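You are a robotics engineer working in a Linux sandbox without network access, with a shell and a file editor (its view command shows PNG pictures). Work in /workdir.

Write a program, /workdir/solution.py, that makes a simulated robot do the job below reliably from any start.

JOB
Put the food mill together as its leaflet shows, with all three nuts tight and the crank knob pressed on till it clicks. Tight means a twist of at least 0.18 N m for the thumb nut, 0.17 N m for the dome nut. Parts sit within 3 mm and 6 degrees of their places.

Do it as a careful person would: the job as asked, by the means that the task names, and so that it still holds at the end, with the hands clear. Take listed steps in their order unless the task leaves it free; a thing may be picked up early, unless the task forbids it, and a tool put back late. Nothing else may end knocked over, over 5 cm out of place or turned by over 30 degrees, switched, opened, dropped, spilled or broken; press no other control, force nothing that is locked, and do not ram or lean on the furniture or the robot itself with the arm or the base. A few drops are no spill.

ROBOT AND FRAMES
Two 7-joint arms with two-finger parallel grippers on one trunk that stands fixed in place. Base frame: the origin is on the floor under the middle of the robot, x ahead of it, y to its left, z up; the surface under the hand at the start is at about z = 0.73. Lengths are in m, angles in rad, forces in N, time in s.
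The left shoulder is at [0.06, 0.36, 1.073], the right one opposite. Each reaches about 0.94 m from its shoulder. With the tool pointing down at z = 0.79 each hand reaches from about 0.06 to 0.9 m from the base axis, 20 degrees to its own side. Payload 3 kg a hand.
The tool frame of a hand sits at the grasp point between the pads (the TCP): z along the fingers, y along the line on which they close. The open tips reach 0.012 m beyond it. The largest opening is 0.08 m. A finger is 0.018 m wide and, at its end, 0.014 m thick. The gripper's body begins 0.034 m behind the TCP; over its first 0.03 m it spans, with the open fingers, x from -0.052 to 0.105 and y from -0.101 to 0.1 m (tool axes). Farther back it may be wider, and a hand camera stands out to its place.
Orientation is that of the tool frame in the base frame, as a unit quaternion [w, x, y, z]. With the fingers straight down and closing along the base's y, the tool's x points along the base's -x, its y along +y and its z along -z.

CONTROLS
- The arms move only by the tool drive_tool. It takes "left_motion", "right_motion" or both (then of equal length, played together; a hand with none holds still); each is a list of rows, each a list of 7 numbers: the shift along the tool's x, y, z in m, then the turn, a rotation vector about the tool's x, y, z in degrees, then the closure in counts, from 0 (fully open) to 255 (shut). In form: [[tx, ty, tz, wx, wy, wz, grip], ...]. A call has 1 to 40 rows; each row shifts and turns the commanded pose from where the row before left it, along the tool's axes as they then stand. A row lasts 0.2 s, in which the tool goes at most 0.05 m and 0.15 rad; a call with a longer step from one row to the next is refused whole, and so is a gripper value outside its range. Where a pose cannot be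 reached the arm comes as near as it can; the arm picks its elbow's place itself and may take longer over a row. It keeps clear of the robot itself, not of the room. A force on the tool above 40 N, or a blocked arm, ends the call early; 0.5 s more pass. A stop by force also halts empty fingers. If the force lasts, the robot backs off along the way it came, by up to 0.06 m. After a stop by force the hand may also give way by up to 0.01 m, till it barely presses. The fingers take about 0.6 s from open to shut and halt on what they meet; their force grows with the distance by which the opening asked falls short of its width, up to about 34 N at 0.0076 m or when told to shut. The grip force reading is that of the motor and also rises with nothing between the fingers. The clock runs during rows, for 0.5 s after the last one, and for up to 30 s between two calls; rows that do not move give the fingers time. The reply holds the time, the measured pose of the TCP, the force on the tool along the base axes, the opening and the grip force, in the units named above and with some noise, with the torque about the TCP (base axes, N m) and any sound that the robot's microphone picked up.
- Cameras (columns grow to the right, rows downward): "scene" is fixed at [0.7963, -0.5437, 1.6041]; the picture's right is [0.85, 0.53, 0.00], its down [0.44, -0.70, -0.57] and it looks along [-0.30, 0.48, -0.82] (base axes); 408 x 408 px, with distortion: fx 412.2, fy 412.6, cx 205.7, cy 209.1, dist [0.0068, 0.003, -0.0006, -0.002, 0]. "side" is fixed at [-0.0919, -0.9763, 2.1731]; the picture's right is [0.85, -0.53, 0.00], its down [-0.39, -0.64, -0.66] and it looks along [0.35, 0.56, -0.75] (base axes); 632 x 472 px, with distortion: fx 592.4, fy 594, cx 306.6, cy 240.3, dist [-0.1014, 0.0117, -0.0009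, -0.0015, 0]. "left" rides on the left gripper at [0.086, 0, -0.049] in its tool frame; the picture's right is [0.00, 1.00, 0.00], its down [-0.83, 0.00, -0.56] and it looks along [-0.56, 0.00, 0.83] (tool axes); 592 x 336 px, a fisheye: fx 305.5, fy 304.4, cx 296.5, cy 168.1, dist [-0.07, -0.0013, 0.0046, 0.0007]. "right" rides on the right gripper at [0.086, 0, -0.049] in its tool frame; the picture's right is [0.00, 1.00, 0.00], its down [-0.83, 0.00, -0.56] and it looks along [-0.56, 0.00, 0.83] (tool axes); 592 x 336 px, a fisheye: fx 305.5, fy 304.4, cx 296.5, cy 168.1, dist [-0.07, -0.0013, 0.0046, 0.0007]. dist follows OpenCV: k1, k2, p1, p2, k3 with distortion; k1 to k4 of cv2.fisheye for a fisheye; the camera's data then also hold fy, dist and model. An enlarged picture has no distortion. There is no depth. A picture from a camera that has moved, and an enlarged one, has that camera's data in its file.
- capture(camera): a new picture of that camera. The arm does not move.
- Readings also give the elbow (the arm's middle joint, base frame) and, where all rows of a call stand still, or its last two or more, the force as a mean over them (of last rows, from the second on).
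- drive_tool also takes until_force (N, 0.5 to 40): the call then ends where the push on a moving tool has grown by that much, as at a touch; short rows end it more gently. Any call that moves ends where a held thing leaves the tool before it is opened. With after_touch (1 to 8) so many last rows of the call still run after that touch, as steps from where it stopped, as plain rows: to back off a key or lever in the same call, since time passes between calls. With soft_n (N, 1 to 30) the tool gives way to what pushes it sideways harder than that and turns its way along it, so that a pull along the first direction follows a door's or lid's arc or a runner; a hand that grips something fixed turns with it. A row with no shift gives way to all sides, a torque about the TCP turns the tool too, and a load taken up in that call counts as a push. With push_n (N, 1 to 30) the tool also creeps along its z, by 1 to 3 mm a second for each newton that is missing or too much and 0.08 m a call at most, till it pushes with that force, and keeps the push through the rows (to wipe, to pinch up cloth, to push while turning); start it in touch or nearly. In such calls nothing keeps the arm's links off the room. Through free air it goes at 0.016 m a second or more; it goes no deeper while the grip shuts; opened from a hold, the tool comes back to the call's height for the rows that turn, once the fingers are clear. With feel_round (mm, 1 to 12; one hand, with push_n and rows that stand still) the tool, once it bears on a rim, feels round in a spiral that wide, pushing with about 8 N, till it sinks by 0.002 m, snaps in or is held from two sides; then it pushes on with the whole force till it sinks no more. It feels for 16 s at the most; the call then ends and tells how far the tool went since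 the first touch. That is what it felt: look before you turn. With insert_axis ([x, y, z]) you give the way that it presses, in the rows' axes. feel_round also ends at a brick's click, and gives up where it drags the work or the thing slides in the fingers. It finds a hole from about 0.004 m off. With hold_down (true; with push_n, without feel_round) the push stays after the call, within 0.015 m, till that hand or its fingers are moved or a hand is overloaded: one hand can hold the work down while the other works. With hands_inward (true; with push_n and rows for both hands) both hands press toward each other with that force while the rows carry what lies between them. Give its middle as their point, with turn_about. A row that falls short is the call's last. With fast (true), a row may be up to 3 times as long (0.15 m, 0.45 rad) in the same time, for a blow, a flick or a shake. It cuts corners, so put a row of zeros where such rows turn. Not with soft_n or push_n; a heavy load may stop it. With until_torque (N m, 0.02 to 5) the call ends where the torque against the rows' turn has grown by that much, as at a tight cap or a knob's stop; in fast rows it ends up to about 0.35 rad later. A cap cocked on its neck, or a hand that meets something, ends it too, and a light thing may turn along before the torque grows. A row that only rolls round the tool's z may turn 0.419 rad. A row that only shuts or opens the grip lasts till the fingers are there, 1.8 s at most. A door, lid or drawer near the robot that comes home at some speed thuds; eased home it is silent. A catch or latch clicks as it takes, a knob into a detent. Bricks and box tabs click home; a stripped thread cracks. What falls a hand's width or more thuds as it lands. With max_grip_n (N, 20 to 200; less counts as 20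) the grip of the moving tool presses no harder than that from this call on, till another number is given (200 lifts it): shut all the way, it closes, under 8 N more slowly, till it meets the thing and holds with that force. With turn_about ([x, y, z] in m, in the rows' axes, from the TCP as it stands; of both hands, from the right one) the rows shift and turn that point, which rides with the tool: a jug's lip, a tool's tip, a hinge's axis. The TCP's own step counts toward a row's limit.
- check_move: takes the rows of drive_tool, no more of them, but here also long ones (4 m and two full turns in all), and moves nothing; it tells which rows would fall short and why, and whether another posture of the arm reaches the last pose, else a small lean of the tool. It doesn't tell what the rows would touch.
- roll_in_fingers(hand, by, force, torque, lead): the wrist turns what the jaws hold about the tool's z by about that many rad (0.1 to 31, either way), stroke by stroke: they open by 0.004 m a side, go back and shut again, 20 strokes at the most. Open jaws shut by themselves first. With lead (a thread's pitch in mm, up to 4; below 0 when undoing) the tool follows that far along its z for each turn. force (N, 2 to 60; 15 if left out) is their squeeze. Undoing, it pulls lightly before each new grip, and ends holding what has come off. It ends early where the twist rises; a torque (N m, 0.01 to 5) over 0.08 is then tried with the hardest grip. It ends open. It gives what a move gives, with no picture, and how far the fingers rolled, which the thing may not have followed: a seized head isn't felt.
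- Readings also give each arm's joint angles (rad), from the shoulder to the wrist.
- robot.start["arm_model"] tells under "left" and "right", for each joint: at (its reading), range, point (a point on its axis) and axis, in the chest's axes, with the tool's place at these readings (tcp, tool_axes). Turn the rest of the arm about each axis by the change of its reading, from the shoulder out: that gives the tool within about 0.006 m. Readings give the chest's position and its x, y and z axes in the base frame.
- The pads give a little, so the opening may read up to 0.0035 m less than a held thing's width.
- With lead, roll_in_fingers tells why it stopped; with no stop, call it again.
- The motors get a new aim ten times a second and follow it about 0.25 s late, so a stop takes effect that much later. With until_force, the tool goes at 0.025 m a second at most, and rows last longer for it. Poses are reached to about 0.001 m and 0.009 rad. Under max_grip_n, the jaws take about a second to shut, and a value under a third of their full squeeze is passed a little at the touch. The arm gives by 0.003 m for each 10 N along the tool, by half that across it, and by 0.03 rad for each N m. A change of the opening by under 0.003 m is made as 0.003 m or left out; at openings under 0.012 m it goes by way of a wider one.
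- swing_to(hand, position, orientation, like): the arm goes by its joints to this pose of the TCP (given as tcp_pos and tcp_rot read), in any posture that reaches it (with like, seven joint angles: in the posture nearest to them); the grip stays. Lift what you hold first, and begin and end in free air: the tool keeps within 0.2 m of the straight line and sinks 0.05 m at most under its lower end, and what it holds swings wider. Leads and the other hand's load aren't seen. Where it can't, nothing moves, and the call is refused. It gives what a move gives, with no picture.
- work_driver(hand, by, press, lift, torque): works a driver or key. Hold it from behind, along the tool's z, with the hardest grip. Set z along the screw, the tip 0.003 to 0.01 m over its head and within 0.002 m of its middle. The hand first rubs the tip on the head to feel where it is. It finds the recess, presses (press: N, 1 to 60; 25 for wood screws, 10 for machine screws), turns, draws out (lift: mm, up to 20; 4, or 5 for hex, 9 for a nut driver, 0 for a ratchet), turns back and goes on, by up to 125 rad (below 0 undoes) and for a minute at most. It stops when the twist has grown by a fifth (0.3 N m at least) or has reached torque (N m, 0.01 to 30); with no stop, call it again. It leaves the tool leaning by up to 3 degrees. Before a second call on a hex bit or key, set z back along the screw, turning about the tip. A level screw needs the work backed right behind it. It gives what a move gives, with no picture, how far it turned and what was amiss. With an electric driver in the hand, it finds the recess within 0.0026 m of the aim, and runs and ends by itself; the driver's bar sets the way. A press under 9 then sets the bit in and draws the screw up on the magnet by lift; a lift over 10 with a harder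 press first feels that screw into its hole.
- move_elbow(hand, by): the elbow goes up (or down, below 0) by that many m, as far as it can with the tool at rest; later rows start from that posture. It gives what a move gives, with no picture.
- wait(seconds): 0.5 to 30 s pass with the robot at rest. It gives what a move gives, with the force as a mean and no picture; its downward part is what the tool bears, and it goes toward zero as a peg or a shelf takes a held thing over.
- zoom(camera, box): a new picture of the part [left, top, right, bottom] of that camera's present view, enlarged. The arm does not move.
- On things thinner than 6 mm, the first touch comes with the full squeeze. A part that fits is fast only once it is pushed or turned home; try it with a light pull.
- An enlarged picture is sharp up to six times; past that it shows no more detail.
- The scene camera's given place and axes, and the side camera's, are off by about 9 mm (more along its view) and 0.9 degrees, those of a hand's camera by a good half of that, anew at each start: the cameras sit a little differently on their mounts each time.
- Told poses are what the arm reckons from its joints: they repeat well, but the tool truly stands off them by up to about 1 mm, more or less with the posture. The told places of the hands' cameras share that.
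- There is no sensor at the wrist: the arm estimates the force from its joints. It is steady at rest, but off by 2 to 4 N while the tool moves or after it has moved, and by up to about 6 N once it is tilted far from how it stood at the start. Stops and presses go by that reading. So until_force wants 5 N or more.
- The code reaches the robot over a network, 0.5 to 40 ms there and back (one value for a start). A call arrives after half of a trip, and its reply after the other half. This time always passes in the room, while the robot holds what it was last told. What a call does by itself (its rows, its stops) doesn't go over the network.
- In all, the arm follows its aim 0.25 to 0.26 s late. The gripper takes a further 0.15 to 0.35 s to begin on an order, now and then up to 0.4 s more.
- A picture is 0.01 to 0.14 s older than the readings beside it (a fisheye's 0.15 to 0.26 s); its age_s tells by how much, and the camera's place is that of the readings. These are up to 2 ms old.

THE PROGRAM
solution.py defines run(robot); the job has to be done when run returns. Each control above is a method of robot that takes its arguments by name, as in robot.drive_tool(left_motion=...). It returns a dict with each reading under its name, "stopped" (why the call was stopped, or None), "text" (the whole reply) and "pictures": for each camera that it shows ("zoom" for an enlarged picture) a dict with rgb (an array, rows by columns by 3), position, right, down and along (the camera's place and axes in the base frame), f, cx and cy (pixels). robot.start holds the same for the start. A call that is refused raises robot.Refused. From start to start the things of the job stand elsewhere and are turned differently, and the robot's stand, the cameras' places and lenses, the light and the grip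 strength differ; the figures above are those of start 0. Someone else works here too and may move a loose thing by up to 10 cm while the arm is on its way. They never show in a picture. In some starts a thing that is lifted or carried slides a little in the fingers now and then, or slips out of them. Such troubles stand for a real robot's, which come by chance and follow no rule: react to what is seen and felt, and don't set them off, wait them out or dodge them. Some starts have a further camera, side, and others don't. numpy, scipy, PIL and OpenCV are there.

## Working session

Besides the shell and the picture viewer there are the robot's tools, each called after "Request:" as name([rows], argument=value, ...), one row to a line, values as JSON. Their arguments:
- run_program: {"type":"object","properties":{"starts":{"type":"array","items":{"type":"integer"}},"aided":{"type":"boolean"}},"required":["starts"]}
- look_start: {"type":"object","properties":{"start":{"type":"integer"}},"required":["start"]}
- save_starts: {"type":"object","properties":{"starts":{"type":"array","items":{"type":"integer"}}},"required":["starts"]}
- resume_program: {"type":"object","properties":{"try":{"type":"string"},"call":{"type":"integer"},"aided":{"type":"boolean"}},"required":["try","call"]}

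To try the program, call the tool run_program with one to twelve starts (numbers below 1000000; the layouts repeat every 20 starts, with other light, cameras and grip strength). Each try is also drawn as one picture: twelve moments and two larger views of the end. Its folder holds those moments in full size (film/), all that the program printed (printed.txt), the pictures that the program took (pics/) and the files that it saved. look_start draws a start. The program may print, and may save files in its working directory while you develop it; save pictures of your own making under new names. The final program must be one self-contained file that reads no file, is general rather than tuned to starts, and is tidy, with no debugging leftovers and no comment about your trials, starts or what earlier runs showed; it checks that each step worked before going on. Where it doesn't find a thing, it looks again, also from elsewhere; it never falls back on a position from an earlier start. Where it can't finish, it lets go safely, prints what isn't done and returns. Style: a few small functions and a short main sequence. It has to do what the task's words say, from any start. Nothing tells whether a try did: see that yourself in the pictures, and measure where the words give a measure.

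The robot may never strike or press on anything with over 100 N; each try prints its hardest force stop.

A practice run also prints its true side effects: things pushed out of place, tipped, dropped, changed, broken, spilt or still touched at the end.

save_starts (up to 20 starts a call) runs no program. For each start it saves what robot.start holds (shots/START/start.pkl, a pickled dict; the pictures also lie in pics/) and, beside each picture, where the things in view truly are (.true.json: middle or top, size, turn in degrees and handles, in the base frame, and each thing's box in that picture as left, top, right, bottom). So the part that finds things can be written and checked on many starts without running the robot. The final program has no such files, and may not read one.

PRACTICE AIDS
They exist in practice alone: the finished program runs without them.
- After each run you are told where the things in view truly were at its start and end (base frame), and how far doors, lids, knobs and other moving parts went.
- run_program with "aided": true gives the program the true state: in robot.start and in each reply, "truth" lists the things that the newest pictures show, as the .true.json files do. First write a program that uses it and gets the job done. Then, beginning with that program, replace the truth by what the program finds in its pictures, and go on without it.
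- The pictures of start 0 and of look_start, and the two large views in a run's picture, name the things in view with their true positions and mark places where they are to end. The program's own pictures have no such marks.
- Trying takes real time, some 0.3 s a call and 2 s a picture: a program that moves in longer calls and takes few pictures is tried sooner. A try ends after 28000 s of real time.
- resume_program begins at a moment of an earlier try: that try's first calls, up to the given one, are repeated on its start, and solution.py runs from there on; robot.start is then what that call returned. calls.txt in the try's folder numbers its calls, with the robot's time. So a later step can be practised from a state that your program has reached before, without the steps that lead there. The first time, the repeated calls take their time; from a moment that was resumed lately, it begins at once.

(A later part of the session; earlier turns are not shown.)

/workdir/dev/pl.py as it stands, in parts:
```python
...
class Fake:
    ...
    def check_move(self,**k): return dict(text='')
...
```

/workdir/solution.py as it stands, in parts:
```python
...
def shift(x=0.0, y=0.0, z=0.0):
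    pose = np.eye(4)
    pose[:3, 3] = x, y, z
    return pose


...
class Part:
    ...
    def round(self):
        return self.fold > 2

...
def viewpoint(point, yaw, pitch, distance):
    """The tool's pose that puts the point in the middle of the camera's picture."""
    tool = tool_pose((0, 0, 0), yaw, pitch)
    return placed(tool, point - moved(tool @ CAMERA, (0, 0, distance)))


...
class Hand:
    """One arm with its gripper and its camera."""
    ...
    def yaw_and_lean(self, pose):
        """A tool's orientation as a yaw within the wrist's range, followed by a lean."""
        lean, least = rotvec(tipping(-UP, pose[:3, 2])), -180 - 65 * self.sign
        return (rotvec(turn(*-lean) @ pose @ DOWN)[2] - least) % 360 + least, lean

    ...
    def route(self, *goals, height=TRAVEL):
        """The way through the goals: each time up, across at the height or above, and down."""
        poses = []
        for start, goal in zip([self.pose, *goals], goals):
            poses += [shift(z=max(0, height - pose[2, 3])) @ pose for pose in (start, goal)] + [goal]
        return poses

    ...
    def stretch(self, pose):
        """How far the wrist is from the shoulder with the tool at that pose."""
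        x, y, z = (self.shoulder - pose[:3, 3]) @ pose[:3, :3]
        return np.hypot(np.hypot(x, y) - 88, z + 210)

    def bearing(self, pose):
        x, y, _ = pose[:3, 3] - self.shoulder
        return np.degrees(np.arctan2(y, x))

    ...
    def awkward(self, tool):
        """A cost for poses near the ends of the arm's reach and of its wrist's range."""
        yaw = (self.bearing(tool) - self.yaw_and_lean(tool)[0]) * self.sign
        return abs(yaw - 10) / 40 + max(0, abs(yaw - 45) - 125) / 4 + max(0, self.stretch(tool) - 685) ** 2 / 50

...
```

```bash
cd /workdir && cat src/g_handling.py src/h_steps.py; cat dev/hooks.py
```

```text
# ---------------------------------------------------------------- choosing a grip

SPARE = 9  # how much wider than a part the fingers open
PITCHES = -26, 50  # how far the hand can lean with its fingertips on the bench


@dataclass
class Grip:
    """A way to take a part: the tool's pose, and the part's pose in the tool frame."""
    part: Part
    hand: Hand
    tool: np.ndarray
    held: np.ndarray
    width: float
    skew: float
    cant: float
    cost: float


def lowest_tip(tool, opening):
    return moved(tool, grid((-8, 8), (-opening / 2 - 14, opening / 2 + 14), (11.5,)))[:, 2].min()


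def grips(hand, part, pose, holds, skews, obstacles):
    """The grips on the part that lie within the hand's reach."""
    floor = moved(pose, part.shape.points)[:, 2].min() + 1
    for (hold, width), skew, cant in itertools.product(holds, skews, (0,) if part.round else (0, -8, 8, -16, 16)):
        tool = pose @ hold @ turn(y=skew) @ turn(x=cant) @ DOWN @ shift(z=-7.5)
        least = max(0, floor - lowest_tip(tool, width))
        if tool[2, 2] < -0.62 and abs(tool[2, 1]) < 0.3 and hand.stretch(tool) < 712:
            for rise in np.arange(least, 6.5, 3)[:2]:
                raised = shift(z=rise) @ tool
                cost = (2 * rise + abs(cant) + 30 * abs(tool[2, 1]) + angle(-UP, tool[:3, 2]) / 6
                        + hand.awkward(raised) + hand.crowding(raised, width + SPARE, obstacles))
                yield Grip(part, hand, raised, inv(raised) @ pose, width, skew, cant, cost)


def ways_to_fit(bench, hand, part, pose, obstacles):
    """Grips with which the part can go straight onto the mill: cost, grip, and the tool's pose there."""
    seat, mill = bench.seat(part), bench.mill_points(part)
    found = grips(hand, part, pose, part.holds, range(-part.skew, part.skew + 1, 5), obstacles)
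    for grip, yaw in itertools.product(found, np.arange(0, 360, 360 / part.fold)):
        goal = seat @ turn(z=yaw) @ inv(grip.held)
        if hand.stretch(goal) < 712:
            clear = shift(z=24 * (part is sieve_disc)) @ goal
            crowding = hand.crowding(clear, grip.width + SPARE, mill) / 2
            yield grip.cost + abs(grip.skew) / 2 + hand.awkward(goal) + crowding, grip, goal


def ways_to_lay(hand, part, pose, obstacles):
    """Grips with which the part can be laid down anew, as upright as the hand can turn it."""
    skews = range(-156, 157, 6) if part.round else range(-100, 101, 10)
    for grip in grips(hand, part, pose, [*part.holds, *part.spare_holds], skews, obstacles):
        pitch = np.clip(grip.skew, *PITCHES)
        askew = np.interp(abs(grip.skew - pitch), (part.topples / 4, part.topples * 0.7, part.topples, 96, 120), (0, 25, 100, 110, 190))
        yield grip.cost + 40 + abs(pitch) / 6 + askew, grip, None


def free_spots(bench, part, pose):
    """Places with room for the part that are handy for the right hand, each with a cost."""
    radius, spots = part.shape.radius + 18, []
    ribs = bench.boards[bench.boards[:, 2] > BOARD + 4]
    things = cKDTree(np.concatenate([bench.without(part, pose), bench.mill_points(), ribs])[:, :2])
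    for surface, dislike in ((bench.bare_boards, 0), (bench.bare_top, 15)):
        some = surface[(surface[:, :2] % 20 < 4).all(1) & (surface[:, 1] > -250)]
        bare = cKDTree(surface).query_ball_point(some, radius, return_length=True) * 16 / (np.pi * radius ** 2)
        costs = 300 * (0.96 - bare).clip(0) + things.query_ball_point(some[:, :2], radius, return_length=True) / 3
        costs += [3 * bench.right.awkward(placed(DOWN, spot)) for spot in some] + norm(some[:, :2] - (500, 0), axis=1) / 20
        spots += zip(costs + dislike, some)
    return distinct([(-cost, shift(*spot)) for cost, spot in spots], [])


def lay_poses(bench, grip):
    """The tool's poses that lay the part on a free spot where it can be taken up again, the best first."""
    hand, part, pitch, options = grip.hand, grip.part, np.clip(grip.skew, *PITCHES), []
    for rank, spot in enumerate(free_spots(bench, part, grip.tool @ grip.held)[:15]):
        obstacles = bench.obstacles(spot[:3, 3], part, grip.tool @ grip.held)
        for yaw in range(0, 360, 30):
            tool = tool_pose(spot[:3, 3], yaw, pitch) @ turn(x=-grip.cant)
            points = moved(tool @ grip.held, part.shape.points)
            tool = shift(*spot[:3, 3] - (*points[:, :2].mean(0), min(points[:, 2].min(), lowest_tip(tool, grip.width)))) @ tool
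            again = [tool_pose(tool[:3, 3], yaw, np.clip(pitch - grip.skew, *PITCHES))] if part.round else [
                tool @ grip.held @ hold @ DOWN @ shift(z=-7.5) for hold, _ in part.holds]
            costs = [hand.awkward(stop) + hand.crowding(shift(z=4) @ stop, grip.width + SPARE, obstacles)
                     for stop in (tool, *again)]
            options.append((2 * rank + costs[0] + np.mean(costs[1:]), tool))
    return [tool for _, tool in sorted(options, key=lambda option: option[0])[:20]]


def alike(grip, other):
    return grip.hand is other.hand and apart(grip.tool, other.tool) < 12 and norm(rotvec(inv(other.tool) @ grip.tool)) < 18


def plan(bench, part, pose):
    """The best grip and the tool's pose on the mill that it leads to, or None if the part must be laid down anew."""
    obstacles, options = bench.obstacles(pose[:3, 3], part, pose), []
    for hand in bench.hands:
        ways = list(ways_to_lay(hand, part, pose, obstacles))
        if hand is bench.right or part.skew:
            ways += ways_to_fit(bench, hand, part, pose, obstacles)
        options += [(cost + 5 * (hand is bench.left) + 25 * sum(alike(grip, miss) for miss in bench.misses), grip, goal)
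                    for cost, grip, goal in ways]
    failed = []
    for cost, grip, goal in sorted(options, key=lambda option: option[0]):
        if len(failed) > 12 or cost > 300:
            break
        if any(alike(grip, other) for other in failed):
            continue
        if bench.use(grip.hand).reaches(grip.tool):
            if any(grip.hand.reaches(grip.tool, end) for end in (lay_poses(bench, grip) if goal is None else [goal])):
                note('plan lay' if goal is None else 'plan fit', grip.hand.side, cost, grip.cost, grip.skew, grip.width, grip.hand.yaw_and_lean(grip.tool), len(failed))
                return grip, goal
        failed.append(grip)
    raise Trouble(f'there is no way to take the {part.name}')


# ---------------------------------------------------------------- handling

def pick(bench, grip, views):
    """Takes the part and lifts it."""
    part, hand, pose = grip.part, grip.hand, grip.tool @ grip.held
    bench.misses.append(grip)
    hand.open(grip.width + SPARE)
    hand.travel(grip.tool @ shift(z=-45))
    view = hand.look(pose[:3, 3], min(part.shape.radius + 8, 70))
    now, _ = refine(part.shape, pose, [*views, view], 2, 0.4)
    seen, share = refine(part.shape, now, [view], 1.5, 0.5)
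    note('pregrasp', part.name, now, share, [view], part.shape, now[:3, 3] - pose[:3, 3], seen[:3, 3] - now[:3, 3])
    if share < 0.45:
        raise Trouble(f'the {part.name} has been moved')
    tool = shift(*now[:3, 3] - pose[:3, 3]) @ grip.tool
    hand.move(tool @ shift(z=-22), stride=12, until_force=8)
    hand.feel(tool)
    note('at grasp', inv(tool) @ hand.pose)
    if apart(hand.pose, tool) > 4:
        raise Trouble(f'the fingers met something on the way to the {part.name}')
    hand.load = replace(grip, tool=hand.pose, held=inv(hand.pose) @ placed(pose, now[:3, 3]))
    hand.open(0)
    bench.forget(part, pose)
    hand.move(shift(z=30) @ hand.pose, stride=8)
    in_hand(bench, hand)
    bench.misses.clear()


def release(hand):
    """Opens the fingers and draws them back."""
    hand.open(hand.opening + SPARE + 2)
    hand.load = None
    hand.move(hand.pose @ shift(z=-25), stride=10)
    hand.move(shift(z=40) @ hand.pose)


def lay_down(hand, tools):
    """Sets the load down at the first of the tool's poses that the arm gets to, and lets go. Gives the load's pose."""
    for tool in tools:
        if hand.reaches(tool) and hand.arrives(shift(z=25) @ tool):
            hand.feel(shift(z=-4) @ tool)
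            pose = hand.pose @ hand.load.held
            note('laid', pose, hand.pose[:3, 3] - tool[:3, 3], hand.yaw_and_lean(tool))
            release(hand)
            return pose
        if hand.stopped:
            break
    raise Trouble(f'the {hand.load.part.name} cannot be laid down')


def recover(bench):
    """After trouble: puts back what is still held, and raises the hands."""
    for hand in bench.hands[::-1]:
        with suppress(Trouble):
            if hand.load and hand.opening > 2:
                lay_down(hand, [hand.load.tool])
        if hand.load:
            hand.load = None
            hand.open(hand.opening + SPARE)
        if hand.pose[2, 3] < TRAVEL:
            hand.move(hand.pose @ shift(z=-35), stride=8)
            hand.move(shift(z=max(0, TRAVEL - hand.pose[2, 3])) @ hand.pose)


def hover(bench, hand, way):
    """Carries the load to just over its seat, turned by way, and makes sure that the mill is still there."""
    part = hand.load.part
    for _ in range(3):
        seat = bench.seat(part) @ way
        hand.travel(seat @ shift(z=part.entry + (60 if part is paddle_rotor else 20)) @ inv(hand.load.held))
        in_hand(bench, hand)
        view = hand.look(moved(bench.mill, (0, 0, 60)), 1000)
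        mill, share = bench.refine_mill([view])
        note('hover', mill, share, [view], HOPPER, inv(bench.mill) @ mill)
        if share > 0.35 and apart(mill, bench.mill) < 3:
            return seat
        look_at_seat(bench, part)
    raise Trouble('the hopper does not stay in its place')


def lower_disc(bench, hand, seat):
    """Lowers the disc into the bowl as far as the rim lets the hand go."""
    goal, rim = seat @ inv(hand.load.held), bench.mill_points()
    goal = next(shift(z=rise) @ goal for rise in range(90) if gaps(shift(z=rise) @ goal, 30, rim).min(initial=9) > 2.5)
    hand.move(shift(z=12) @ goal, stride=10)
    hand.feel(goal)
    note('disc let go', inv(seat) @ hand.pose @ hand.load.held)


def sinks_in(hand, seat):
    """Touches the load down at spots that spiral out from its seat, till it goes in."""
    part, to_tool = hand.load.part, inv(hand.load.held)
    height = part.entry
    for count in range(25):
        aim = seat @ shift(*moved(turn(z=137.5 * count), (0.5 * np.sqrt(count), 0, 0)))
        hand.move(aim @ shift(z=height + 3) @ to_tool, stride=10, until_force=8)
        hand.feel(aim @ shift(z=-3) @ to_tool)
        height = (inv(seat) @ hand.pose @ hand.load.held)[2, 3]
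        note('down', count, inv(seat) @ hand.pose @ hand.load.held)
        if height < part.proud + count / 20:
            return True
        hand.move(shift(z=3) @ hand.pose)
    return False


def set_on(bench, hand, way):
    """Carries the load to the mill and sets it on its seat, turned by way."""
    part = hand.load.part
    for _ in range(3):
        seat = hover(bench, hand, way)
        if part is sieve_disc:
            return lower_disc(bench, hand, seat)
        if sinks_in(hand, seat):
            return
        hand.move(seat @ shift(z=part.entry + 20) @ inv(hand.load.held), stride=8)
        look_at_seat(bench, part)
    raise Trouble(f'the {part.name} does not go onto its seat')


# ---------------------------------------------------------------- fastening

def reach_round(bench, part, pose, yaw):
    """Puts the right hand's open fingers round a part that stands on the mill at that pose. Gives the tool's pose."""
    hand = bench.right
    hold, width = part.holds[0]
    tool = tool_pose((*pose[:2, 3], (bench.seat(part) @ hold)[2, 3] + 9), yaw)
    hand.load = None
    hand.open(width + 12)
    if apart(hand.pose, tool) > 15:
        bench.use(hand).travel(shift(z=45) @ tool)
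        hand.feel(tool)
    hand.move(tool, stride=4)
    return tool


def screw_down(hand, tool, stretch):
    """Turns a nut till it is tight. After each stretch of so many rad the tool goes back to its pose."""
    turned = 0
    while turned < 75:
        turned += hand.roll(stretch, 0.21)
        note('rolled', turned, hand.pose[:3, 3] - tool[:3, 3], hand.stopped)
        stopped = hand.stopped
        hand.move(tool)
        if stopped and 'twist' in stopped:
            note('last', hand.roll(0.9, 0.3), hand.stopped)
        if stopped:
            return 'twist' in stopped
    return False


def tighten_thumb_nut(bench, part, pose):
    hand = bench.right
    tight = screw_down(hand, reach_round(bench, part, pose, hand.bearing(pose) + 100), 5)
    hand.move(shift(z=60) @ hand.pose, stride=15)
    return tight


def tighten_dome_nut(bench, part, pose):
    """The rotor turns with this nut, so the left fingertips stand in the crank's way."""
    right, left, axis = bench.right, bench.left, placed(np.eye(4), bench.mill[:3, 3])
    stops = {way: axis @ turn(z=way) @ tool_pose((-74, 0, 150), 0, -55)
             for way in left.bearing(axis) + np.array([0, -12, 12, -25, 25, -40])}
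    way = min(stops, key=lambda way: left.crowding(stops[way], 0, bench.mill_points()) + abs(way - left.bearing(axis)) / 9)
    tool = reach_round(bench, part, pose, way + 208)
    left.open(0)
    left.travel(stops[way] @ shift(z=-110))
    left.move(stops[way], stride=5, until_force=9)
    note('stop', way, left.bearing(axis), inv(stops[way]) @ left.pose)
    tight = apart(left.pose, stops[way]) < 5 and screw_down(right, tool, 1)
    left.move(left.pose @ shift(z=-110), stride=12)
    left.park()
    if tight:
        back = (rotvec(bench.mill)[2] - way - 19) % 360 - 180
        middle = right.bearing(axis) + 60
        right.move(tool_pose(right.pose[:3, 3], middle - back / 2))
        right.open(0)
        right.move(tool_pose(right.pose[:3, 3], middle + back / 2))
        right.open(40)
    right.move(shift(z=60) @ right.pose, stride=15)
    return tight


def press_knob(bench, part, pose):
    hand = bench.right
    if not hand.load:
        reach_round(bench, part, pose, hand.bearing(pose))
        hand.open(0)
    for force in (12, 15, 18, 21, 24, 27, 30):
        if not hand.clicked:
            hand.push(-pose[:3, 2], force)
            note('pressed', force, hand.pose, hand.clicked)
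    hand.move(shift(z=1.5) @ hand.pose)
    release(hand)
    return hand.clicked


def let_go(bench, part, pose):
    release(next(hand for hand in bench.hands if hand.load))
    return True


# ---------------------------------------------------------------- the job

def bring(bench, part, last_seen):
    """Takes the part to its seat, laying it down anew on the way if it lies badly. Gives its pose, still held."""
    for _ in range(5):
        pose, views = locate(bench, part, last_seen.get(part))
        last_seen[part] = pose
        grip, goal = plan(bench, part, pose)
        hand = grip.hand
        pick(bench, grip, views)
        if goal is not None:
            hand.clicked = False
            set_on(bench, hand, inv(bench.seat(part)) @ goal @ grip.held)
            return hand.pose @ hand.load.held
        last_seen[part] = lay_down(hand, lay_poses(bench, hand.load))
    raise Trouble(f'the {part.name} does not come to lie so that it can be fitted')


def fit(bench, part, fasten):
    """Does one step of the leaflet, and tries again until the pictures show the part on its seat."""
    last_seen, pose = {}, None
    for attempt in range(7):
        try:
            if pose is None:
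                if bench.mill is None or part.host in (paddle_rotor, crank_arm):
                    look_at_seat(bench, part)
                pose = last_seen[part] = bring(bench, part, last_seen)
            fast = fasten(bench, part, pose)
            pose = measure(bench, part, look_at_mill(bench, part))
            off = np.inf if pose is None else norm(off_seat(bench, part, pose))
            if fast and off < (4 if fasten is let_go else 7):
                bench.fitted[part] = inv(bench.mill) @ pose
                return
            if off > 10:
                pose = None
            raise Trouble(f'the {part.name} is not yet home')
        except (Trouble, bench.right.robot.Refused) as trouble:
            print(f'Trouble: {trouble}.')
            note('TROUBLE', trouble)
            recover(bench)
            if fasten is let_go:
                pose = None
    raise Trouble(f'the {part.name} could not be fitted')


STEPS = [(sieve_disc, let_go), (paddle_rotor, let_go), (cross_bar, let_go), (bearing_bush, let_go),
         *[(nut, tighten_thumb_nut) for nut in thumb_nuts],
         (crank_arm, let_go), (dome_nut, tighten_dome_nut), (crank_knob, press_knob)]


def run(robot):
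    bench = Bench(robot)
    try:
        for hand in bench.hands:
            hand.calibrate()
        bench.survey()
        for part, fasten in STEPS:
            fit(bench, part, fasten)
        print('The food mill is assembled.')
    except (Trouble, robot.Refused) as trouble:
        print(f'Giving up: {trouble}. Not fitted:', ', '.join(part.name for part, _ in STEPS if part not in bench.fitted))
        recover(bench)
    for hand in bench.hands:
        with suppress(Trouble):
            hand.park()
import pickle, time
np.set_printoptions(precision=2, suppress=True, linewidth=200)
LOG, COUNT, T0, NOW = open('log.txt', 'w'), [0], time.time(), [0]
def fmt(a):
    if isinstance(a, np.ndarray) and a.shape == (4, 4): return f'{a[:3, 3]}/{rotvec(a).round(1)}'
    if isinstance(a, (float, np.floating)): return f'{a:.2f}'
    if isinstance(a, tuple): return '(' + ' '.join(map(fmt, a)) + ')'
    return str(a)
def note(*args):
    args = list(args); tag = ''
    for i, a in enumerate(args):
        if isinstance(a, list) and a and isinstance(a[0], View):
            pose, shape = args[i - 2], args[i + 1]; COUNT[0] += 1; tag = f' #{COUNT[0]}'; ims = []
            for v in a:
                im = v.rgb.copy()
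                for u in v.pixels(v.edges(shape, pose)[0]): cv2.circle(im, tuple((u * 16).astype(int)), 18, (0, 255, 0), -1, cv2.LINE_AA, 4)
                ims.append(im)
            cv2.imwrite(f'n{COUNT[0]:03d}.jpg', np.hstack(ims)[..., ::-1])
            pickle.dump(dict(args=[x for x in args if isinstance(x, (str, np.ndarray, float))], views=[vd(v) for v in a]), open(f'n{COUNT[0]:03d}.pkl', 'wb'))
            del args[i:i + 2]; break
    LOG.write(f'[{NOW[0]:.0f}] ' + ' '.join(map(fmt, args)) + tag + '\n'); LOG.flush()
def vd(v): return dict(pic=dict(rgb=v.rgb, f=v.focal, cx=v.middle[0], cy=v.middle[1]), camera=v.camera, screens=[s.astype('f4') for s in v.screens])
def say(hand, what):
    r = hand.reply; note(what, 't', r['time_s'], hand.pose[:3, 3], 'F', r[hand.side + '_force'], 'T', r[hand.side + '_ft_torque'], 'op', hand.opening, r['stopped'], '|', r['text'].split('time_s')[0][:600].replace('\n', ' '), {k: v for k, v in r.items() if not (k.startswith(('left', 'right', 'chest')) or k in ('text', 'pictures', 'truth', 'stopped', 'time_s'))})
def truths(reply):
    T = {}
    for t in reply['truth']:
        if 'centre' in t: T[t['name'] + '2' * (t['name'] in T)] = t
    return T
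def dump(name, views):
    COUNT[0] += 1; pickle.dump(dict(views=[vd(v) for v in views]), open(f'{name}{COUNT[0]:03d}.pkl', 'wb')); note('dump', name, COUNT[0])
_read = Hand.read
def _logged_read(self, reply):
    NOW[0] = reply['time_s']; self.reply = reply
    if reply.get('heard'): note('HEARD', reply['heard'])
    return _read(self, reply)
Hand.read = _logged_read
PARTS = [hopper] + [p for p, _ in STEPS]
_plan = plan
def plan(bench, part, pose):
    COUNT[0] += 1; t = time.process_time()
    pickle.dump(dict(things=bench.things.astype('f4'), boards=bench.boards.astype('f4'), top=bench.bare_top.astype('f4'), bare=bench.bare_boards.astype('f4'), mill=bench.mill, fitted={PARTS.index(p): v for p, v in bench.fitted.items()}, part=PARTS.index(part), pose=pose), open(f'plan{COUNT[0]:03d}.pkl', 'wb'))
    try: return _plan(bench, part, pose)
    finally: note('planned', COUNT[0], time.process_time() - t)
```

```bash
cd /workdir && ls runs | tail -20; cat dev/lg.sh; cat dev/mode_drop.py; cat dev/pl.py; cat dev/lib.py
```

```text
021_start35
021_start37
022_start40
022_start44
022_start46
022_start49
022_start50
022_start53
022_start55
022_start57
023_start10
023_start12
023_start14
023_start18
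023_start2
023_start3
023_start5
023_start6
023_start7
023_start8
#!/bin/bash
# lg.sh run_start pattern
grep -E "${2:-.}" /workdir/runs/$1/log.txt | sed -E 's/ +/ /g; s/\[ /[/g; s/ \]/]/g; s/([0-9]\.[0-9])[0-9]/\1/g; s/stopped in row//; s/the force on the tool changed by as much as was asked.*/FORCE/' | cut -c1-${3:-170}
import random
SEEN, TO_DROP, LOST = {}, [], {}
class Done(Exception): pass
_hover, _locate, _survey = hover, locate, Bench.survey
def hover(bench, hand, way):
    part = hand.load.part
    if part not in TO_DROP: return _hover(bench, hand, way)
    TO_DROP.remove(part)
    goal = bench.seat(part) @ way @ shift(z=part.entry + 20) @ inv(hand.load.held)
    hang = max(0, moved(hand.load.held, part.shape.points)[:, 2].max() - 40)
    mid = placed(hand.pose, hand.pose[:3, 3] + random.uniform(0.2, 0.6) * (goal[:3, 3] - hand.pose[:3, 3])); mid[2, 3] = TRAVEL + hang
    rows = hand.rows(hand.route(mid, height=TRAVEL + hang)[:-1], 35, 8)[:-1]
    hand.grip = max(0, int(255 * (1 - (hand.opening + 14) / 80)))
    for r in rows[-3:]: r[6] = hand.grip
    hand.load = None
    hand.drive(rows + hand.still(6))
    note('DROPPED', part.name, hand.pose); print('dropped', part.name)
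    raise Trouble('let fall')
def locate(bench, part, last_seen):
    try: return _locate(bench, part, last_seen)
    except Trouble:
        LOST[part] = LOST.get(part, 0) + 1
        if LOST[part] > 1: raise Done()
        raise
def survey(self):
    SEEN.clear(); _survey(self); note('TRUTH', {k: v for k, v in SEEN.items()})
Bench.survey = survey
def skip(bench, part, pose):
    if part is crank_knob: raise Done()
    return let_go(bench, part, pose)
class Spy:
    def __init__(self, robot): self.r = robot
    def __getattr__(self, k): return getattr(self.r, k)
    def zoom(self, **k):
        reply = self.r.zoom(**k)
        for t in reply.get('truth', []):
            if 'centre' in t and t['name'] in [p.name for p in PARTS]:
                c = (*[int(round(x * 1000)) for x in t['centre']], t.get('tilt', 0))
                if all(norm(np.subtract(c, o)) > 5 for o in SEEN.setdefault(t['name'], [])): SEEN[t['name']].append(c)
        return reply
def run(robot):
    bench = Bench(Spy(robot))
    TO_DROP[:] = [p for p, _ in STEPS if random.random() < {sieve_disc: .2, paddle_rotor: .5, crank_arm: 1, cross_bar: .5}.get(p, .75)]
    for hand in bench.hands: hand.calibrate()
    bench.survey()
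    for part, fasten in STEPS:
        try: fit(bench, part, fasten if fasten is let_go else skip); print('OK', part.name)
        except (Trouble, Done):
            print('END', part.name, 'lost' if LOST.get(part) else '')
            if part in (sieve_disc, paddle_rotor, cross_bar, crank_arm, crank_knob): break
        if NOW[0] > 2300: break
from lib import *
import pickle
def note(*a): print(*[(f'{x[:3,3]}/{rotvec(x).round(1)}' if isinstance(x,np.ndarray) and x.shape==(4,4) else x) for x in a])
import lib; lib.note=note; lib.dump=lambda *a: None
PARTS=[hopper]+[p for p,_ in STEPS]
class Fake:
    start=dict(left_tcp_pos=[.33,.5,1.1],right_tcp_pos=[.33,-.5,1.1],left_tcp_rot=[0,0,1,0],right_tcp_rot=[0,0,1,0],left_opening=.08,right_opening=.08)
    def check_move(self,**k): return dict(text='')
def bench_from(f):
    D=load(f); b=Bench(Fake()); b.things,b.boards,b.mill=D['things'].astype(float),D['boards'].astype(float),D['mill']; b.bare_top=D['top'].astype(float); b.bare_boards=D['bare'].astype(float); b.fitted={PARTS[i]:v for i,v in D['fitted'].items()}
    return b,PARTS[D['part']],D['pose']
def bench_ring(f):
    b=Bench(Fake()); b.views=[mkview(v) for v in load(f)['views']]; b.emptied=[]; b.sighted={}
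    b.bare_top,b.bare_boards,b.boards=surfaces(b.views)
    cloud = point_cloud(b.views); on_board = cKDTree(b.boards[:, :2]).query(cloud[:, :2])[0] < 6
    b.things = cloud[cloud[:, 2] > np.where(on_board, BOARD, TABLE) + 7.5]; return b
Hand.park=lambda s:None
def plan_map(b,out,marks=(),pts=None):
    im=np.full((1300,2000,3),255,np.uint8); P=lambda p:(int((560-p[1])*2),int((850-p[0])*2))
    for p in b.boards: cv2.circle(im,P(p),4,(170,210,235),-1)
    pts=b.things if pts is None else pts; pts=pts[np.argsort(pts[:,2])]
    col=cv2.applyColorMap(np.clip((pts[:,2]-730)/150*255,0,255).astype(np.uint8),cv2.COLORMAP_TURBO)[:,0]
    for p,c in zip(pts,col): cv2.circle(im,P(p),2,c.tolist(),-1)
    for p in marks: cv2.drawMarker(im,P(p),(0,0,0),cv2.MARKER_CROSS,14,1)
    cv2.imwrite('/workdir/v/'+out,cv2.resize(im,None,fx=.6,fy=.6,interpolation=cv2.INTER_AREA))
import json,re
def layout_truth(s):
    T={}
    for f in glob.glob(f'/workdir/shots/{s%20}/pics/*.true.json'):
        J=json.load(open(f)); J=J if isinstance(J,list) else J.get('things',J)
        for t in J:
            if 'centre' in t and all(norm(np.array(t['centre'])*1000-c)>5 for c in T.get(t['name'],[])): T.setdefault(t['name'],[]).append(np.array(t['centre'])*1000)
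    return T
def cached(f):
    g=f.replace('ring','cloud')
    if not os.path.exists(g):
        b=bench_ring(f); pickle.dump((b.things,b.bare_top,b.bare_boards,b.boards),open(g,'wb'))
    b=Bench(Fake()); b.views=[mkview(v) for v in load(f)['views']]; b.emptied=[]; b.sighted={}; b.things,b.bare_top,b.bare_boards,b.boards=load(g); return b
FIRST=[f'/workdir/runs/{r}/ring001.pkl' for r in '019_start16 019_start2 020_start0 020_start1 020_start10 020_start11 020_start15 020_start19 020_start6 020_start9 021_start20 021_start21 021_start24 021_start26 021_start30 021_start33 021_start35 021_start37'.split()]
import pickle, sys, time, glob, os
for f in sorted(glob.glob('/workdir/src/*.py')): exec(open(f).read())
np.set_printoptions(precision=2, suppress=True, linewidth=200)
def load(f): return pickle.load(open(f, 'rb'))
def data(s): return load(sorted(glob.glob(f'/workdir/runs/00[6-8]_start{s}/D.pkl'))[-1])
def mkview(d): return View(d['pic'], d['camera'], d['screens'])
def truth(D):
    T = {}
    for t in D['truth']:
        if 'centre' in t: T[t['name'] + '2' * (t['name'] in T)] = t
    return T
def tile(ims, out, cols=4, size=450):
    ims = [cv2.resize(i, None, fx=size / max(i.shape[:2]), fy=size / max(i.shape[:2]), interpolation=cv2.INTER_AREA if size < max(i.shape[:2]) else cv2.INTER_CUBIC) for i in ims]
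    h, w = max(i.shape[0] for i in ims), max(i.shape[1] for i in ims)
    M = np.zeros(((len(ims) + cols - 1) // cols * h, cols * w, 3), np.uint8)
    for k, i in enumerate(ims): M[k // cols * h:k // cols * h + i.shape[0], k % cols * w:k % cols * w + i.shape[1]] = i
    cv2.imwrite('/workdir/v/' + out, M[..., ::-1])
def draw(view, items, crop=None, up=1, text='', screens=()):
    im = cv2.resize(view.rgb, None, fx=up, fy=up, interpolation=cv2.INTER_CUBIC); allp = []
    for shape, pose in items:
        P = view.edges(shape, pose, screens)[0]; px = (view.pixels(P) + .5) * up - .5; allp.append(px)
        for u in px: cv2.circle(im, tuple((u * 16).astype(int)), 16, (0, 255, 0), -1, cv2.LINE_AA, 4)
    if crop and len(np.concatenate(allp)):
        a = np.concatenate(allp); c = (a.min(0) + a.max(0)) / 2; h = (a.max(0) - a.min(0)).max() / 2 * crop
        im = cv2.getRectSubPix(im, (int(2 * h), int(2 * h)), tuple(map(float, c)))
    if text: cv2.putText(im, text, (3, int(im.shape[0] / 18)), 0, im.shape[0] / 550, (255, 255, 0), max(1, im.shape[0] // 300))
    return im
```

```bash
cd /workdir && cat runs/023_start12/printed.txt | head -60; dev/lg.sh 023_start12 "." 200 | tail -150 | head -120
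```

```text
dropped sieve disc
Trouble: let fall.
OK sieve disc
dropped paddle rotor
Trouble: let fall.
OK paddle rotor
dropped cross bar
Trouble: let fall.
OK cross bar
dropped bearing bush
Trouble: let fall.
OK bearing bush
OK thumb nut
dropped thumb nut
Trouble: let fall.
Trouble: the thumb nut has been moved.
OK thumb nut
Trouble: the crank arm is nowhere to be seen.
dropped crank arm
Trouble: let fall.
Trouble: the fingers met something on the way to the crank arm.
Trouble: the fingers met something on the way to the crank arm.
Trouble: the fingers met something on the way to the crank arm.
Trouble: the fingers met something on the way to the crank arm.
Trouble: the fingers met something on the way to the crank arm.
END crank arm lost
[620] down 0 [-0.0 -0.5 -0.6]/[0.2 -0.1 0.2]
[632] mill [578.7 -301.2 729.7]/[-0. 0. 0.7] 0.7 #41
[632] measure cross bar [577.9 -300.2 859.6]/[-0.2 -1. 91.2] 0.8 [0.9 0.7 0.8] [0.9 0.7 0.8]/[-0.8 -0.5 0.6] #42
[632] sightings bearing bush [(0.8, 464, -138, 747), (0.5, 822, -329, 737), (0.5, 480, 120, 750), (0.4, 829, -238, 731)]
[671] inspect bearing bush [463.8 -138.6 746.8]/[0.6 0.5 -104.1] 0.9 tilt 0.6 [463.8 -138.0 747.2]/[-0.2 -0.7 -38.1] #43
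[671] plan fit right 2.1 1.7 0 25 (-14.1 [0.6 -0.1 0.]) 0
[671] planned 44 11.8
[709] pregrasp bearing bush [463.7 -138.5 746.5]/[0.3 0.6 -107.1] 0.9 [-0.0 0.0 -0.2] [0.0 -0.1 -0.3] #45
[714] at grasp [0.4 0.2 0.2]/[-0. -0.1 0.3]
[718] in hand bearing bush [463.4 -138.0 776.6]/[-0.9 0.8 -104.1] 0.9 [-0.1 0.3 -0.3]/[0.9 1. -0.] 23.1 #46
[721] HEARD thud
[721] DROPPED bearing bush [495.7 -183.5 955.3]/[-22.5 -178.5 -0.9]
[721] TROUBLE let fall
[730] inspect bearing bush [466.2 -133.4 746.7]/[0.7 0.7 -94.5] 0.9 tilt 0.8 [463.8 -138.6 746.8]/[0.6 0.5 -104.1] #47
[730] plan fit right 1.7 1.3 0 25 (85.5 [0.8 -0.0 0.]) 0
[730] planned 48 10.7
[765] pregrasp bearing bush [466.0 -133.5 746.8]/[-1.9 -0.3 -89.] 1.0 [-0.1 -0.1 0.1] [-0.0 -0.0 0.0] #49
[771] at grasp [0.5 -0.0 0.1]/[-0.3 -0. -0.2]
[775] in hand bearing bush [465.7 -133.6 776.6]/[-0.7 -0.6 -94.5] 0.9 [0.1 -0. 0.0]/[-0.1 1.7 0.] 23.7 #50
[780] in hand bearing bush [577.6 -300.8 914.9]/[-0. -0.2 -179.5] 0.9 [-0.0 0.0 0.0]/[0.1 0.3 -0.] 23.4 #51
[780] hover [578.4 -301.2 729.1]/[0. 0. 1.] 0.8 [-0.2 -0.0 -0.6]/[0. -0. 0.3] #52
[787] stopped right [577.8 -301.6 871.5]/[-1.1 178. 0.4]  21 (right hand): FORCE
[787] down 0 [0.4 0.3 -0.4]/[0.1 -0. -0.1]
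[799] mill [578.5 -301.1 729.7]/[-0. -0. 0.8] 0.8 #53
[799] measure bearing bush [578.6 -301.3 859.4]/[-0.7 -0.3 0.8] 0.9 [0.1 -0.1 -0.2] [0.1 -0.1 -0.2]/[-0.7 -0.3 0.] #54
[799] sightings thumb nut [(0.9, 355, 37, 738), (0.9, 467, 67, 747), (0.5, 481, -87, 751), (0.5, 474, -67, 757)]
[825] inspect thumb nut [354.2 36.6 739.3]/[-35.5 0.4 175.3] 0.8 tilt 22.8 [354.8 37.1 737.7]/[33.1 -5.4 -160.8] #55
[825] plan fit right 18.0 17.9 0 25.5 (28.8 [-0.4 -22.8 0.]) 0
[825] planned 56 3.6
[846] pregrasp thumb nut [354.0 36.5 738.7]/[-31.2 1.2 169.2] 0.8 [-0.2 -0.1 -0.5] [1.6 0.7 -1.0] #57
[851] stopped right [350.3 37.4 750.2]/[-39.4 152.6 -8.4]  13 (right hand): FORCE
[851] at grasp [-0.6 0.5 -1.4]/[-0.1 -0.2 -0.1]
[855] in hand thumb nut [355.5 37.7 768.0]/[-32.6 -0.9 176.] 0.9 [-1.6 0.1 1.0]/[-1.7 1.2 0.] 24.1 #58
[860] in hand thumb nut [575.9 -202.3 896.6]/[1. -2.6 -179.4] 0.8 [0.9 0.1 -0.5]/[1.5 0.3 -0.] 24.1 #59
[860] hover [578.4 -301.3 728.7]/[-0. -0. 0.9] 0.8 [-0.1 -0.1 -0.9]/[-0. -0. 0.1] #60
[864] stopped right [577.8 -200.8 883.8]/[-48. 171.8 0.7]  7 (right hand): FORCE
[864] down 0 [-0.1 -0.1 5.0]/[-0. -0. 0.3]
[876] mill [578.9 -300.9 729.7]/[-0. 0. 1.] 0.8 #61
[876] measure thumb nut [577.6 -201.1 871.6]/[-1.6 -0.3 1.] 0.8 [0.5 -0.1 5.3] [0.5 -0.1 5.3]/[-1.6 -0.2 0.] #62
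[876] sightings thumb nut [(0.9, 467, 67, 747), (0.5, 481, -87, 751), (0.5, 474, -67, 757), (0.4, 674, -302, 735)]
[899] inspect thumb nut [466.8 65.9 746.8]/[-0.4 1.5 31.5] 0.7 tilt 1.5 [467.2 66.7 747.2]/[0.6 -0.2 -79.9] #63
[899] plan fit right 1.9 1.8 0 25.5 (91.5 [-0.8 1.3 0.]) 0
[899] planned 64 8.4
[922] pregrasp thumb nut [466.9 65.7 746.6]/[-1.3 1.5 51.5] 0.8 [0.0 -0.1 -0.2] [0.1 -0.2 0.2] #65
[928] at grasp [0.0 -0.6 -0.7]/[0.3 -0.1 0.1]
[932] in hand thumb nut [467.7 65.6 776.6]/[-1.2 -0.4 31.5] 0.8 [-0.2 -0.4 0.0]/[2. 0.2 -0.] 24.7 #66
[936] HEARD thud
[936] DROPPED thumb nut [503.1 -79.7 955.]/[127.8 -124.6 -0.5]
[936] TROUBLE let fall
[944] inspect thumb nut [453.7 81.9 746.3]/[-48.8 48.3 80.6] 0.7 tilt 62.3 [466.8 65.9 746.8]/[-0.4 1.5 31.5] #67
[960] plan lay left 87.5 34.2 60 25.5 (-89.5 [-2.3 -0.0 0.]) 1
[960] planned 68 5.2
[970] pregrasp thumb nut [453.8 81.8 746.5]/[-25.8 -74.5 -123.4] 0.3 [0.1 -0.0 0.2] [0.1 -2.4 -2.8] #69
[970] TROUBLE the thumb nut has been moved
[989] inspect thumb nut [466.1 82.2 745.7]/[-48.7 48.7 80.1] 0.5 tilt 62.5 [453.7 81.9 746.3]/[-48.8 48.3 80.6] #70
[1055] board [529.8 0.9 739.5]/[0. 0. 0.] 0.8
[1055] dump ring 71
[1055] TRUTH {'sieve disc': [(579, -301, 787, 0)], 'paddle rotor': [(579, -301, 835, 0)], 'cross bar': [(579, -301, 856, 0)], 'bearing bush': [(579, -301, 860, 0)], 'crank arm': [(465, 149, 759, 8)], 
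[1055] sightings thumb nut [(0.9, 493, -41, 747), (0.6, 482, -87, 752), (0.4, 673, -298, 738), (0.3, 581, -348, 770)]
[1082] inspect thumb nut [492.9 -41.2 746.7]/[-0.4 1.3 38.2] 0.8 tilt 1.3 [493.1 -41.0 746.5]/[-6.9 3.7 119.5] #72
[1082] plan fit right 2.3 2.2 0 25.5 (98.2 [-0.8 1.0 0.]) 0
[1082] planned 73 10.0
[1108] pregrasp thumb nut [493.1 -41.2 746.5]/[-0.4 1.1 67.3] 0.8 [0.1 0.0 -0.1] [0.3 -0.0 -0.0] #74
[1114] at grasp [0.5 0.0 -0.3]/[-0.4 0.4 0.]
[1118] in hand thumb nut [492.8 -41.3 775.9]/[-0.9 0.4 38.2] 0.9 [-0.0 0.4 0.2]/[0.9 0.3 0.] 25.0 #75
[1124] in hand thumb nut [581.5 -401.2 895.3]/[1.9 -1.5 -58.9] 0.8 [-0.6 -0.2 0.6]/[-0.8 -1.8 -0.] 25.0 #76
[1124] hover [578.8 -300.9 728.9]/[-0. 0. 1.] 0.8 [-0.0 0.0 -0.7]/[-0. 0. 0.] #77
[1128] stopped right [579.5 -401.3 880.8]/[1.6 -178. -0.7]  7 (right hand): FORCE
[1128] down 0 [0.1 -0.0 4.2]/[-0. 0.1 0.1]
[1140] mill [578.6 -301.6 729.8]/[-0. 0. 0.8] 0.8 #78
[1140] measure thumb nut [579.5 -401.4 871.5]/[-0.9 0.1 0.8] 0.8 [-0.5 0.1 5.1] [-0.5 0.1 5.1]/[-0.9 0.1 0.] #79
[1149] mill [578.7 -301.3 729.9]/[-0. 0. 0.8] 0.8 #80
[1149] measure paddle rotor [578.9 -301.2 831.8]/[0.1 0.1 90.7] 0.8 [-0.1 0.0 -0.0] [-0.1 0.0 -0.0]/[0.1 -0.1 -0.1] #81
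[1149] sightings crank arm [(0.8, 466, 149, 755), (0.7, 804, 125, 739), (0.6, 804, 266, 739), (0.5, 804, 385, 742)]
[1198] inspect crank arm [806.2 125.3 741.5]/[53. 51.6 80.2] 0.4 tilt 67.0 [804.3 125. 738.5]/[53.2 53.2 79.6] #82
[1260] board [529.8 0.9 739.5]/[0. 0. 0.] 0.8
[1260] dump ring 83
[1260] TRUTH {'sieve disc': [(579, -301, 787, 0)], 'paddle rotor': [(579, -301, 835, 0)], 'cross bar': [(579, -301, 856, 0)], 'bearing bush': [(579, -302, 860, 0)], 'crank arm': [(465, 149, 759, 8)], 
[1260] sightings crank arm [(0.8, 466, 149, 755), (0.7, 823, -259, 744), (0.7, 804, 125, 739), (0.6, 804, 280, 740)]
[1304] inspect crank arm [831.3 -255.7 739.3]/[12. -11.7 -94.2] 0.4 tilt 14.9 [823.4 -259.1 744.4]/[46.5 47.9 68.7] #84
[1328] inspect crank arm [799.4 127.6 736.9]/[72.1 69.8 69.5] 0.4 tilt 91.9 [804.1 124.6 738.9]/[53.2 53.5 79.5] #85
[1344] inspect crank arm [811. 278.5 716.9]/[67. 65. 72.6] 0.5 tilt 85.2 [803.6 280.2 740.]/[53. 53.5 79.1] #86
[1359] TROUBLE the crank arm is nowhere to be seen
[1371] mill [578.7 -301.3 729.9]/[-0. 0. 0.8] 0.8 #87
[1371] measure paddle rotor [579.0 -301.0 831.4]/[0.2 0. 90.7] 0.8 [0. -0.1 -0.4] [0. -0.1 -0.4]/[0.1 -0.1 -0.1] #88
[1390] inspect crank arm [831.3 -266.7 736.8]/[5.8 -4.4 -94.4] 0.4 tilt 6.4 [823.4 -259.1 744.4]/[46.5 47.9 68.7] #89
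[1456] board [529.8 0.9 739.5]/[0. 0. 0.] 0.8
[1456] dump ring 90
[1456] TRUTH {'sieve disc': [(579, -301, 787, 0)], 'paddle rotor': [(579, -301, 835, 0)], 'cross bar': [(579, -301, 856, 0)], 'bearing bush': [(579, -302, 860, 0)], 'crank arm': [(465, 149, 759, 8)], 
[1456] sightings crank arm [(0.8, 466, 149, 755), (0.7, 804, 121, 739), (0.6, 804, 232, 740), (0.5, 825, -266, 741)]
[1493] inspect crank arm [465.0 148.2 754.7]/[-2. 8.7 114.7] 0.9 tilt 7.4 [465.8 148.8 755.0]/[-1.9 8.7 114.5] #91
[1493] plan fit right 17.1 16.7 0 21 (114.8 [-7.0 2.5 0.]) 0
[1493] planned 92 9.4
[1515] pregrasp crank arm [465.1 148.3 754.5]/[-1.9 8.7 114.7] 0.9 [0.0 0.0 -0.1] [0.1 -0.3 -1.0] #93
[1521] at grasp [-0.0 -0.5 -0.7]/[0.3 0.1 0.2]
[1524] in hand crank arm [465.5 147.5 783.4]/[-2.3 8.4 115.3] 0.9 [0.3 -0.5 0.9]/[0.4 -0.1 -0.] 20.2 #94
[1528] HEARD thud
[1528] DROPPED crank arm [492.8 62.6 954.6]/[146.1 -92.7 2.9]
[1528] TROUBLE let fall
[1540] mill [578.7 -301.4 729.9]/[-0. 0. 0.8] 0.8 #95
[1540] measure paddle rotor [578.9 -301.2 831.7]/[0.1 0. 90.7] 0.8 [-0.1 0.0 -0.1] [-0.1 0.0 -0.1]/[0.1 -0.1 -0.1] #96
[1554] inspect crank arm [455.2 137.5 750.4]/[-15.3 7.2 103.5] 0.1 tilt 14.6 [465.0 148.2 754.7]/[-2. 8.7 114.7] #97
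[1620] board [529.7 0.8 739.5]/[-0. 0. -0.] 0.8
[1620] dump ring 98
[1620] TRUTH {'sieve disc': [(579, -301, 787, 0)], 'paddle rotor': [(579, -301, 835, 0)], 'cross bar': [(579, -301, 856, 0)], 'bearing bush': [(579, -302, 860, 0)], 'crank arm': [(434, 34, 749, 90)], 
[1620] sightings crank arm [(0.7, 824, -260, 743), (0.7, 429, 35, 750), (0.7, 804, 124, 739), (0.6, 804, 380, 739)]
[1657] inspect crank arm [825.2 -265.9 734.7]/[-68.2 74.7 -68.3] 0.5 tilt 92.9 [823.8 -259.5 743.4]/[47.1 47.6 70.2] #99
[1675] inspect crank arm [429.1 34.3 749.7]/[73.1 62.3 59.5] 0.8 tilt 90.2 [429.2 34.9 750.0]/[73.3 62.6 59.5] #100
[1675] plan lay right 95.6 47.3 60 8 (168.4 [4.0 30.0 0.]) 0
[1675] planned 101 5.7
[1697] pregrasp crank arm [429.0 34.4 748.8]/[73. 62.4 59.5] 0.8 [-0.1 0.1 -0.8] [-0.9 -0.0 -0.3] #102
[1702] stopped right [454.1 65.3 763.6]/[-171.7 17.3 46.5]  12 (right hand): FORCE
[1702] at grasp [0.5 0.1 -6.9]/[0.3 0.1 -0.1]
[1702] TROUBLE the fingers met something on the way to the crank arm
[1717] mill [577.9 -301.6 729.7]/[-0. -0. 0.6] 0.8 #103
[1717] measure paddle rotor [578.2 -301.3 831.3]/[0.1 0.1 90.6] 0.8 [-0.0 -0.1 -0.4] [-0.0 -0.1 -0.4]/[0.1 -0. -0.] #104
[1730] inspect crank arm [429.3 34.4 749.2]/[73. 62.3 59.6] 0.9 tilt 90.1 [429.1 34.3 749.7]/[73.1 62.3 59.5] #105
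[1730] plan lay right 100.9 37.1 -50 8 (-11.7 [6.0 39.7 0.]) 0
[1730] planned 106 4.9
[1750] pregrasp crank arm [428.8 34.3 749.3]/[72.9 62.2 59.7] 0.8 [-0.4 -0.0 0.1] [-0.2 -0.0 0.4] #107
```

```bash
cd /workdir && awk '{print}' runs/023_start12/calls.txt | head -5; grep -n "" runs/023_start12/calls.txt | awk '$0 ~ /11[4-9][0-9]\.[0-9]/' | cut -c1-260 | head -50; ls runs/023_start12 | head -30
```

```text
1 0.0 s zoom
2 0.1 s zoom
3 0.5 s zoom
4 0.5 s zoom
5 3.3 s drive_tool
441:441 1141.3 s check_move
442:442 1145.0 s drive_tool
443:443 1145.0 s zoom
444:444 1145.0 s zoom
445:445 1145.1 s check_move
446:446 1149.2 s drive_tool
447:447 1149.2 s zoom
448:448 1149.3 s zoom
449:449 1179.3 s check_move
450:450 1183.6 s drive_tool
451:451 1183.6 s zoom
452:452 1183.6 s check_move
453:453 1183.7 s check_move
454:454 1183.7 s check_move
455:455 1183.7 s check_move
456:456 1183.7 s check_move
457:457 1183.7 s check_move
458:458 1183.7 s check_move
459:459 1183.7 s check_move
460:460 1183.7 s check_move
461:461 1183.7 s check_move
462:462 1183.7 s check_move
463:463 1183.7 s check_move
464:464 1183.7 s check_move
465:465 1183.7 s check_move
466:466 1188.7 s drive_tool
467:467 1188.7 s check_move
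468:468 1193.4 s drive_tool
469:469 1193.4 s zoom
470:470 1193.5 s check_move
471:471 1193.5 s check_move
472:472 1197.8 s drive_tool
473:473 1197.8 s zoom
calls.txt
cloud083.pkl
film
film.png
log.txt
n002.jpg
n002.pkl
n003.jpg
n003.pkl
n005.jpg
n005.pkl
n006.jpg
n006.pkl
n007.jpg
n007.pkl
n009.jpg
n009.pkl
n010.jpg
n010.pkl
n011.jpg
n011.pkl
n012.jpg
n012.pkl
n013.jpg
n013.pkl
n014.jpg
n014.pkl
n015.jpg
n015.pkl
n017.jpg
```

```bash
cd /workdir && cat > dev/mode_probe.py <<'EOF'
def run(robot):
    hand = Hand(robot, 'right')
    print('pose', hand.pose[:3, 3], hand.yaw_and_lean(hand.pose), robot.start['right_joint angles'], robot.start['right_elbow'], robot.start['left_tcp_pos'])
    print({k: [j['range'] for j in v] if isinstance(v, list) else (v if k != 'left' else '') for k, v in robot.start.get('arm_model', {}).items()} if 0 else '')
    place = np.array([466, 149, 755.0]); pose = shift(*place)
    for yaw in hand.bearing(pose) + np.arange(-150, 181, 30):
        tool = viewpoint(place, yaw, 5, 330)
        for stride, sweep in ((400, 90), (60, 15)):
            rows = hand.rows(hand.route(tool), stride, sweep)
            if len(rows) > 40: continue
            text = robot.check_move(right_motion=rows)['text']
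            print(round(yaw), tool[:3, 3].round(), 'awk', round(hand.awkward(tool), 1), 'str', round(hand.stretch(tool)), len(rows), '|', text[:420].replace('\n', ' '))
EOF
cat src/*.py dev/hooks.py dev/mode_probe.py > solution.py
```

```text
(no output)
```

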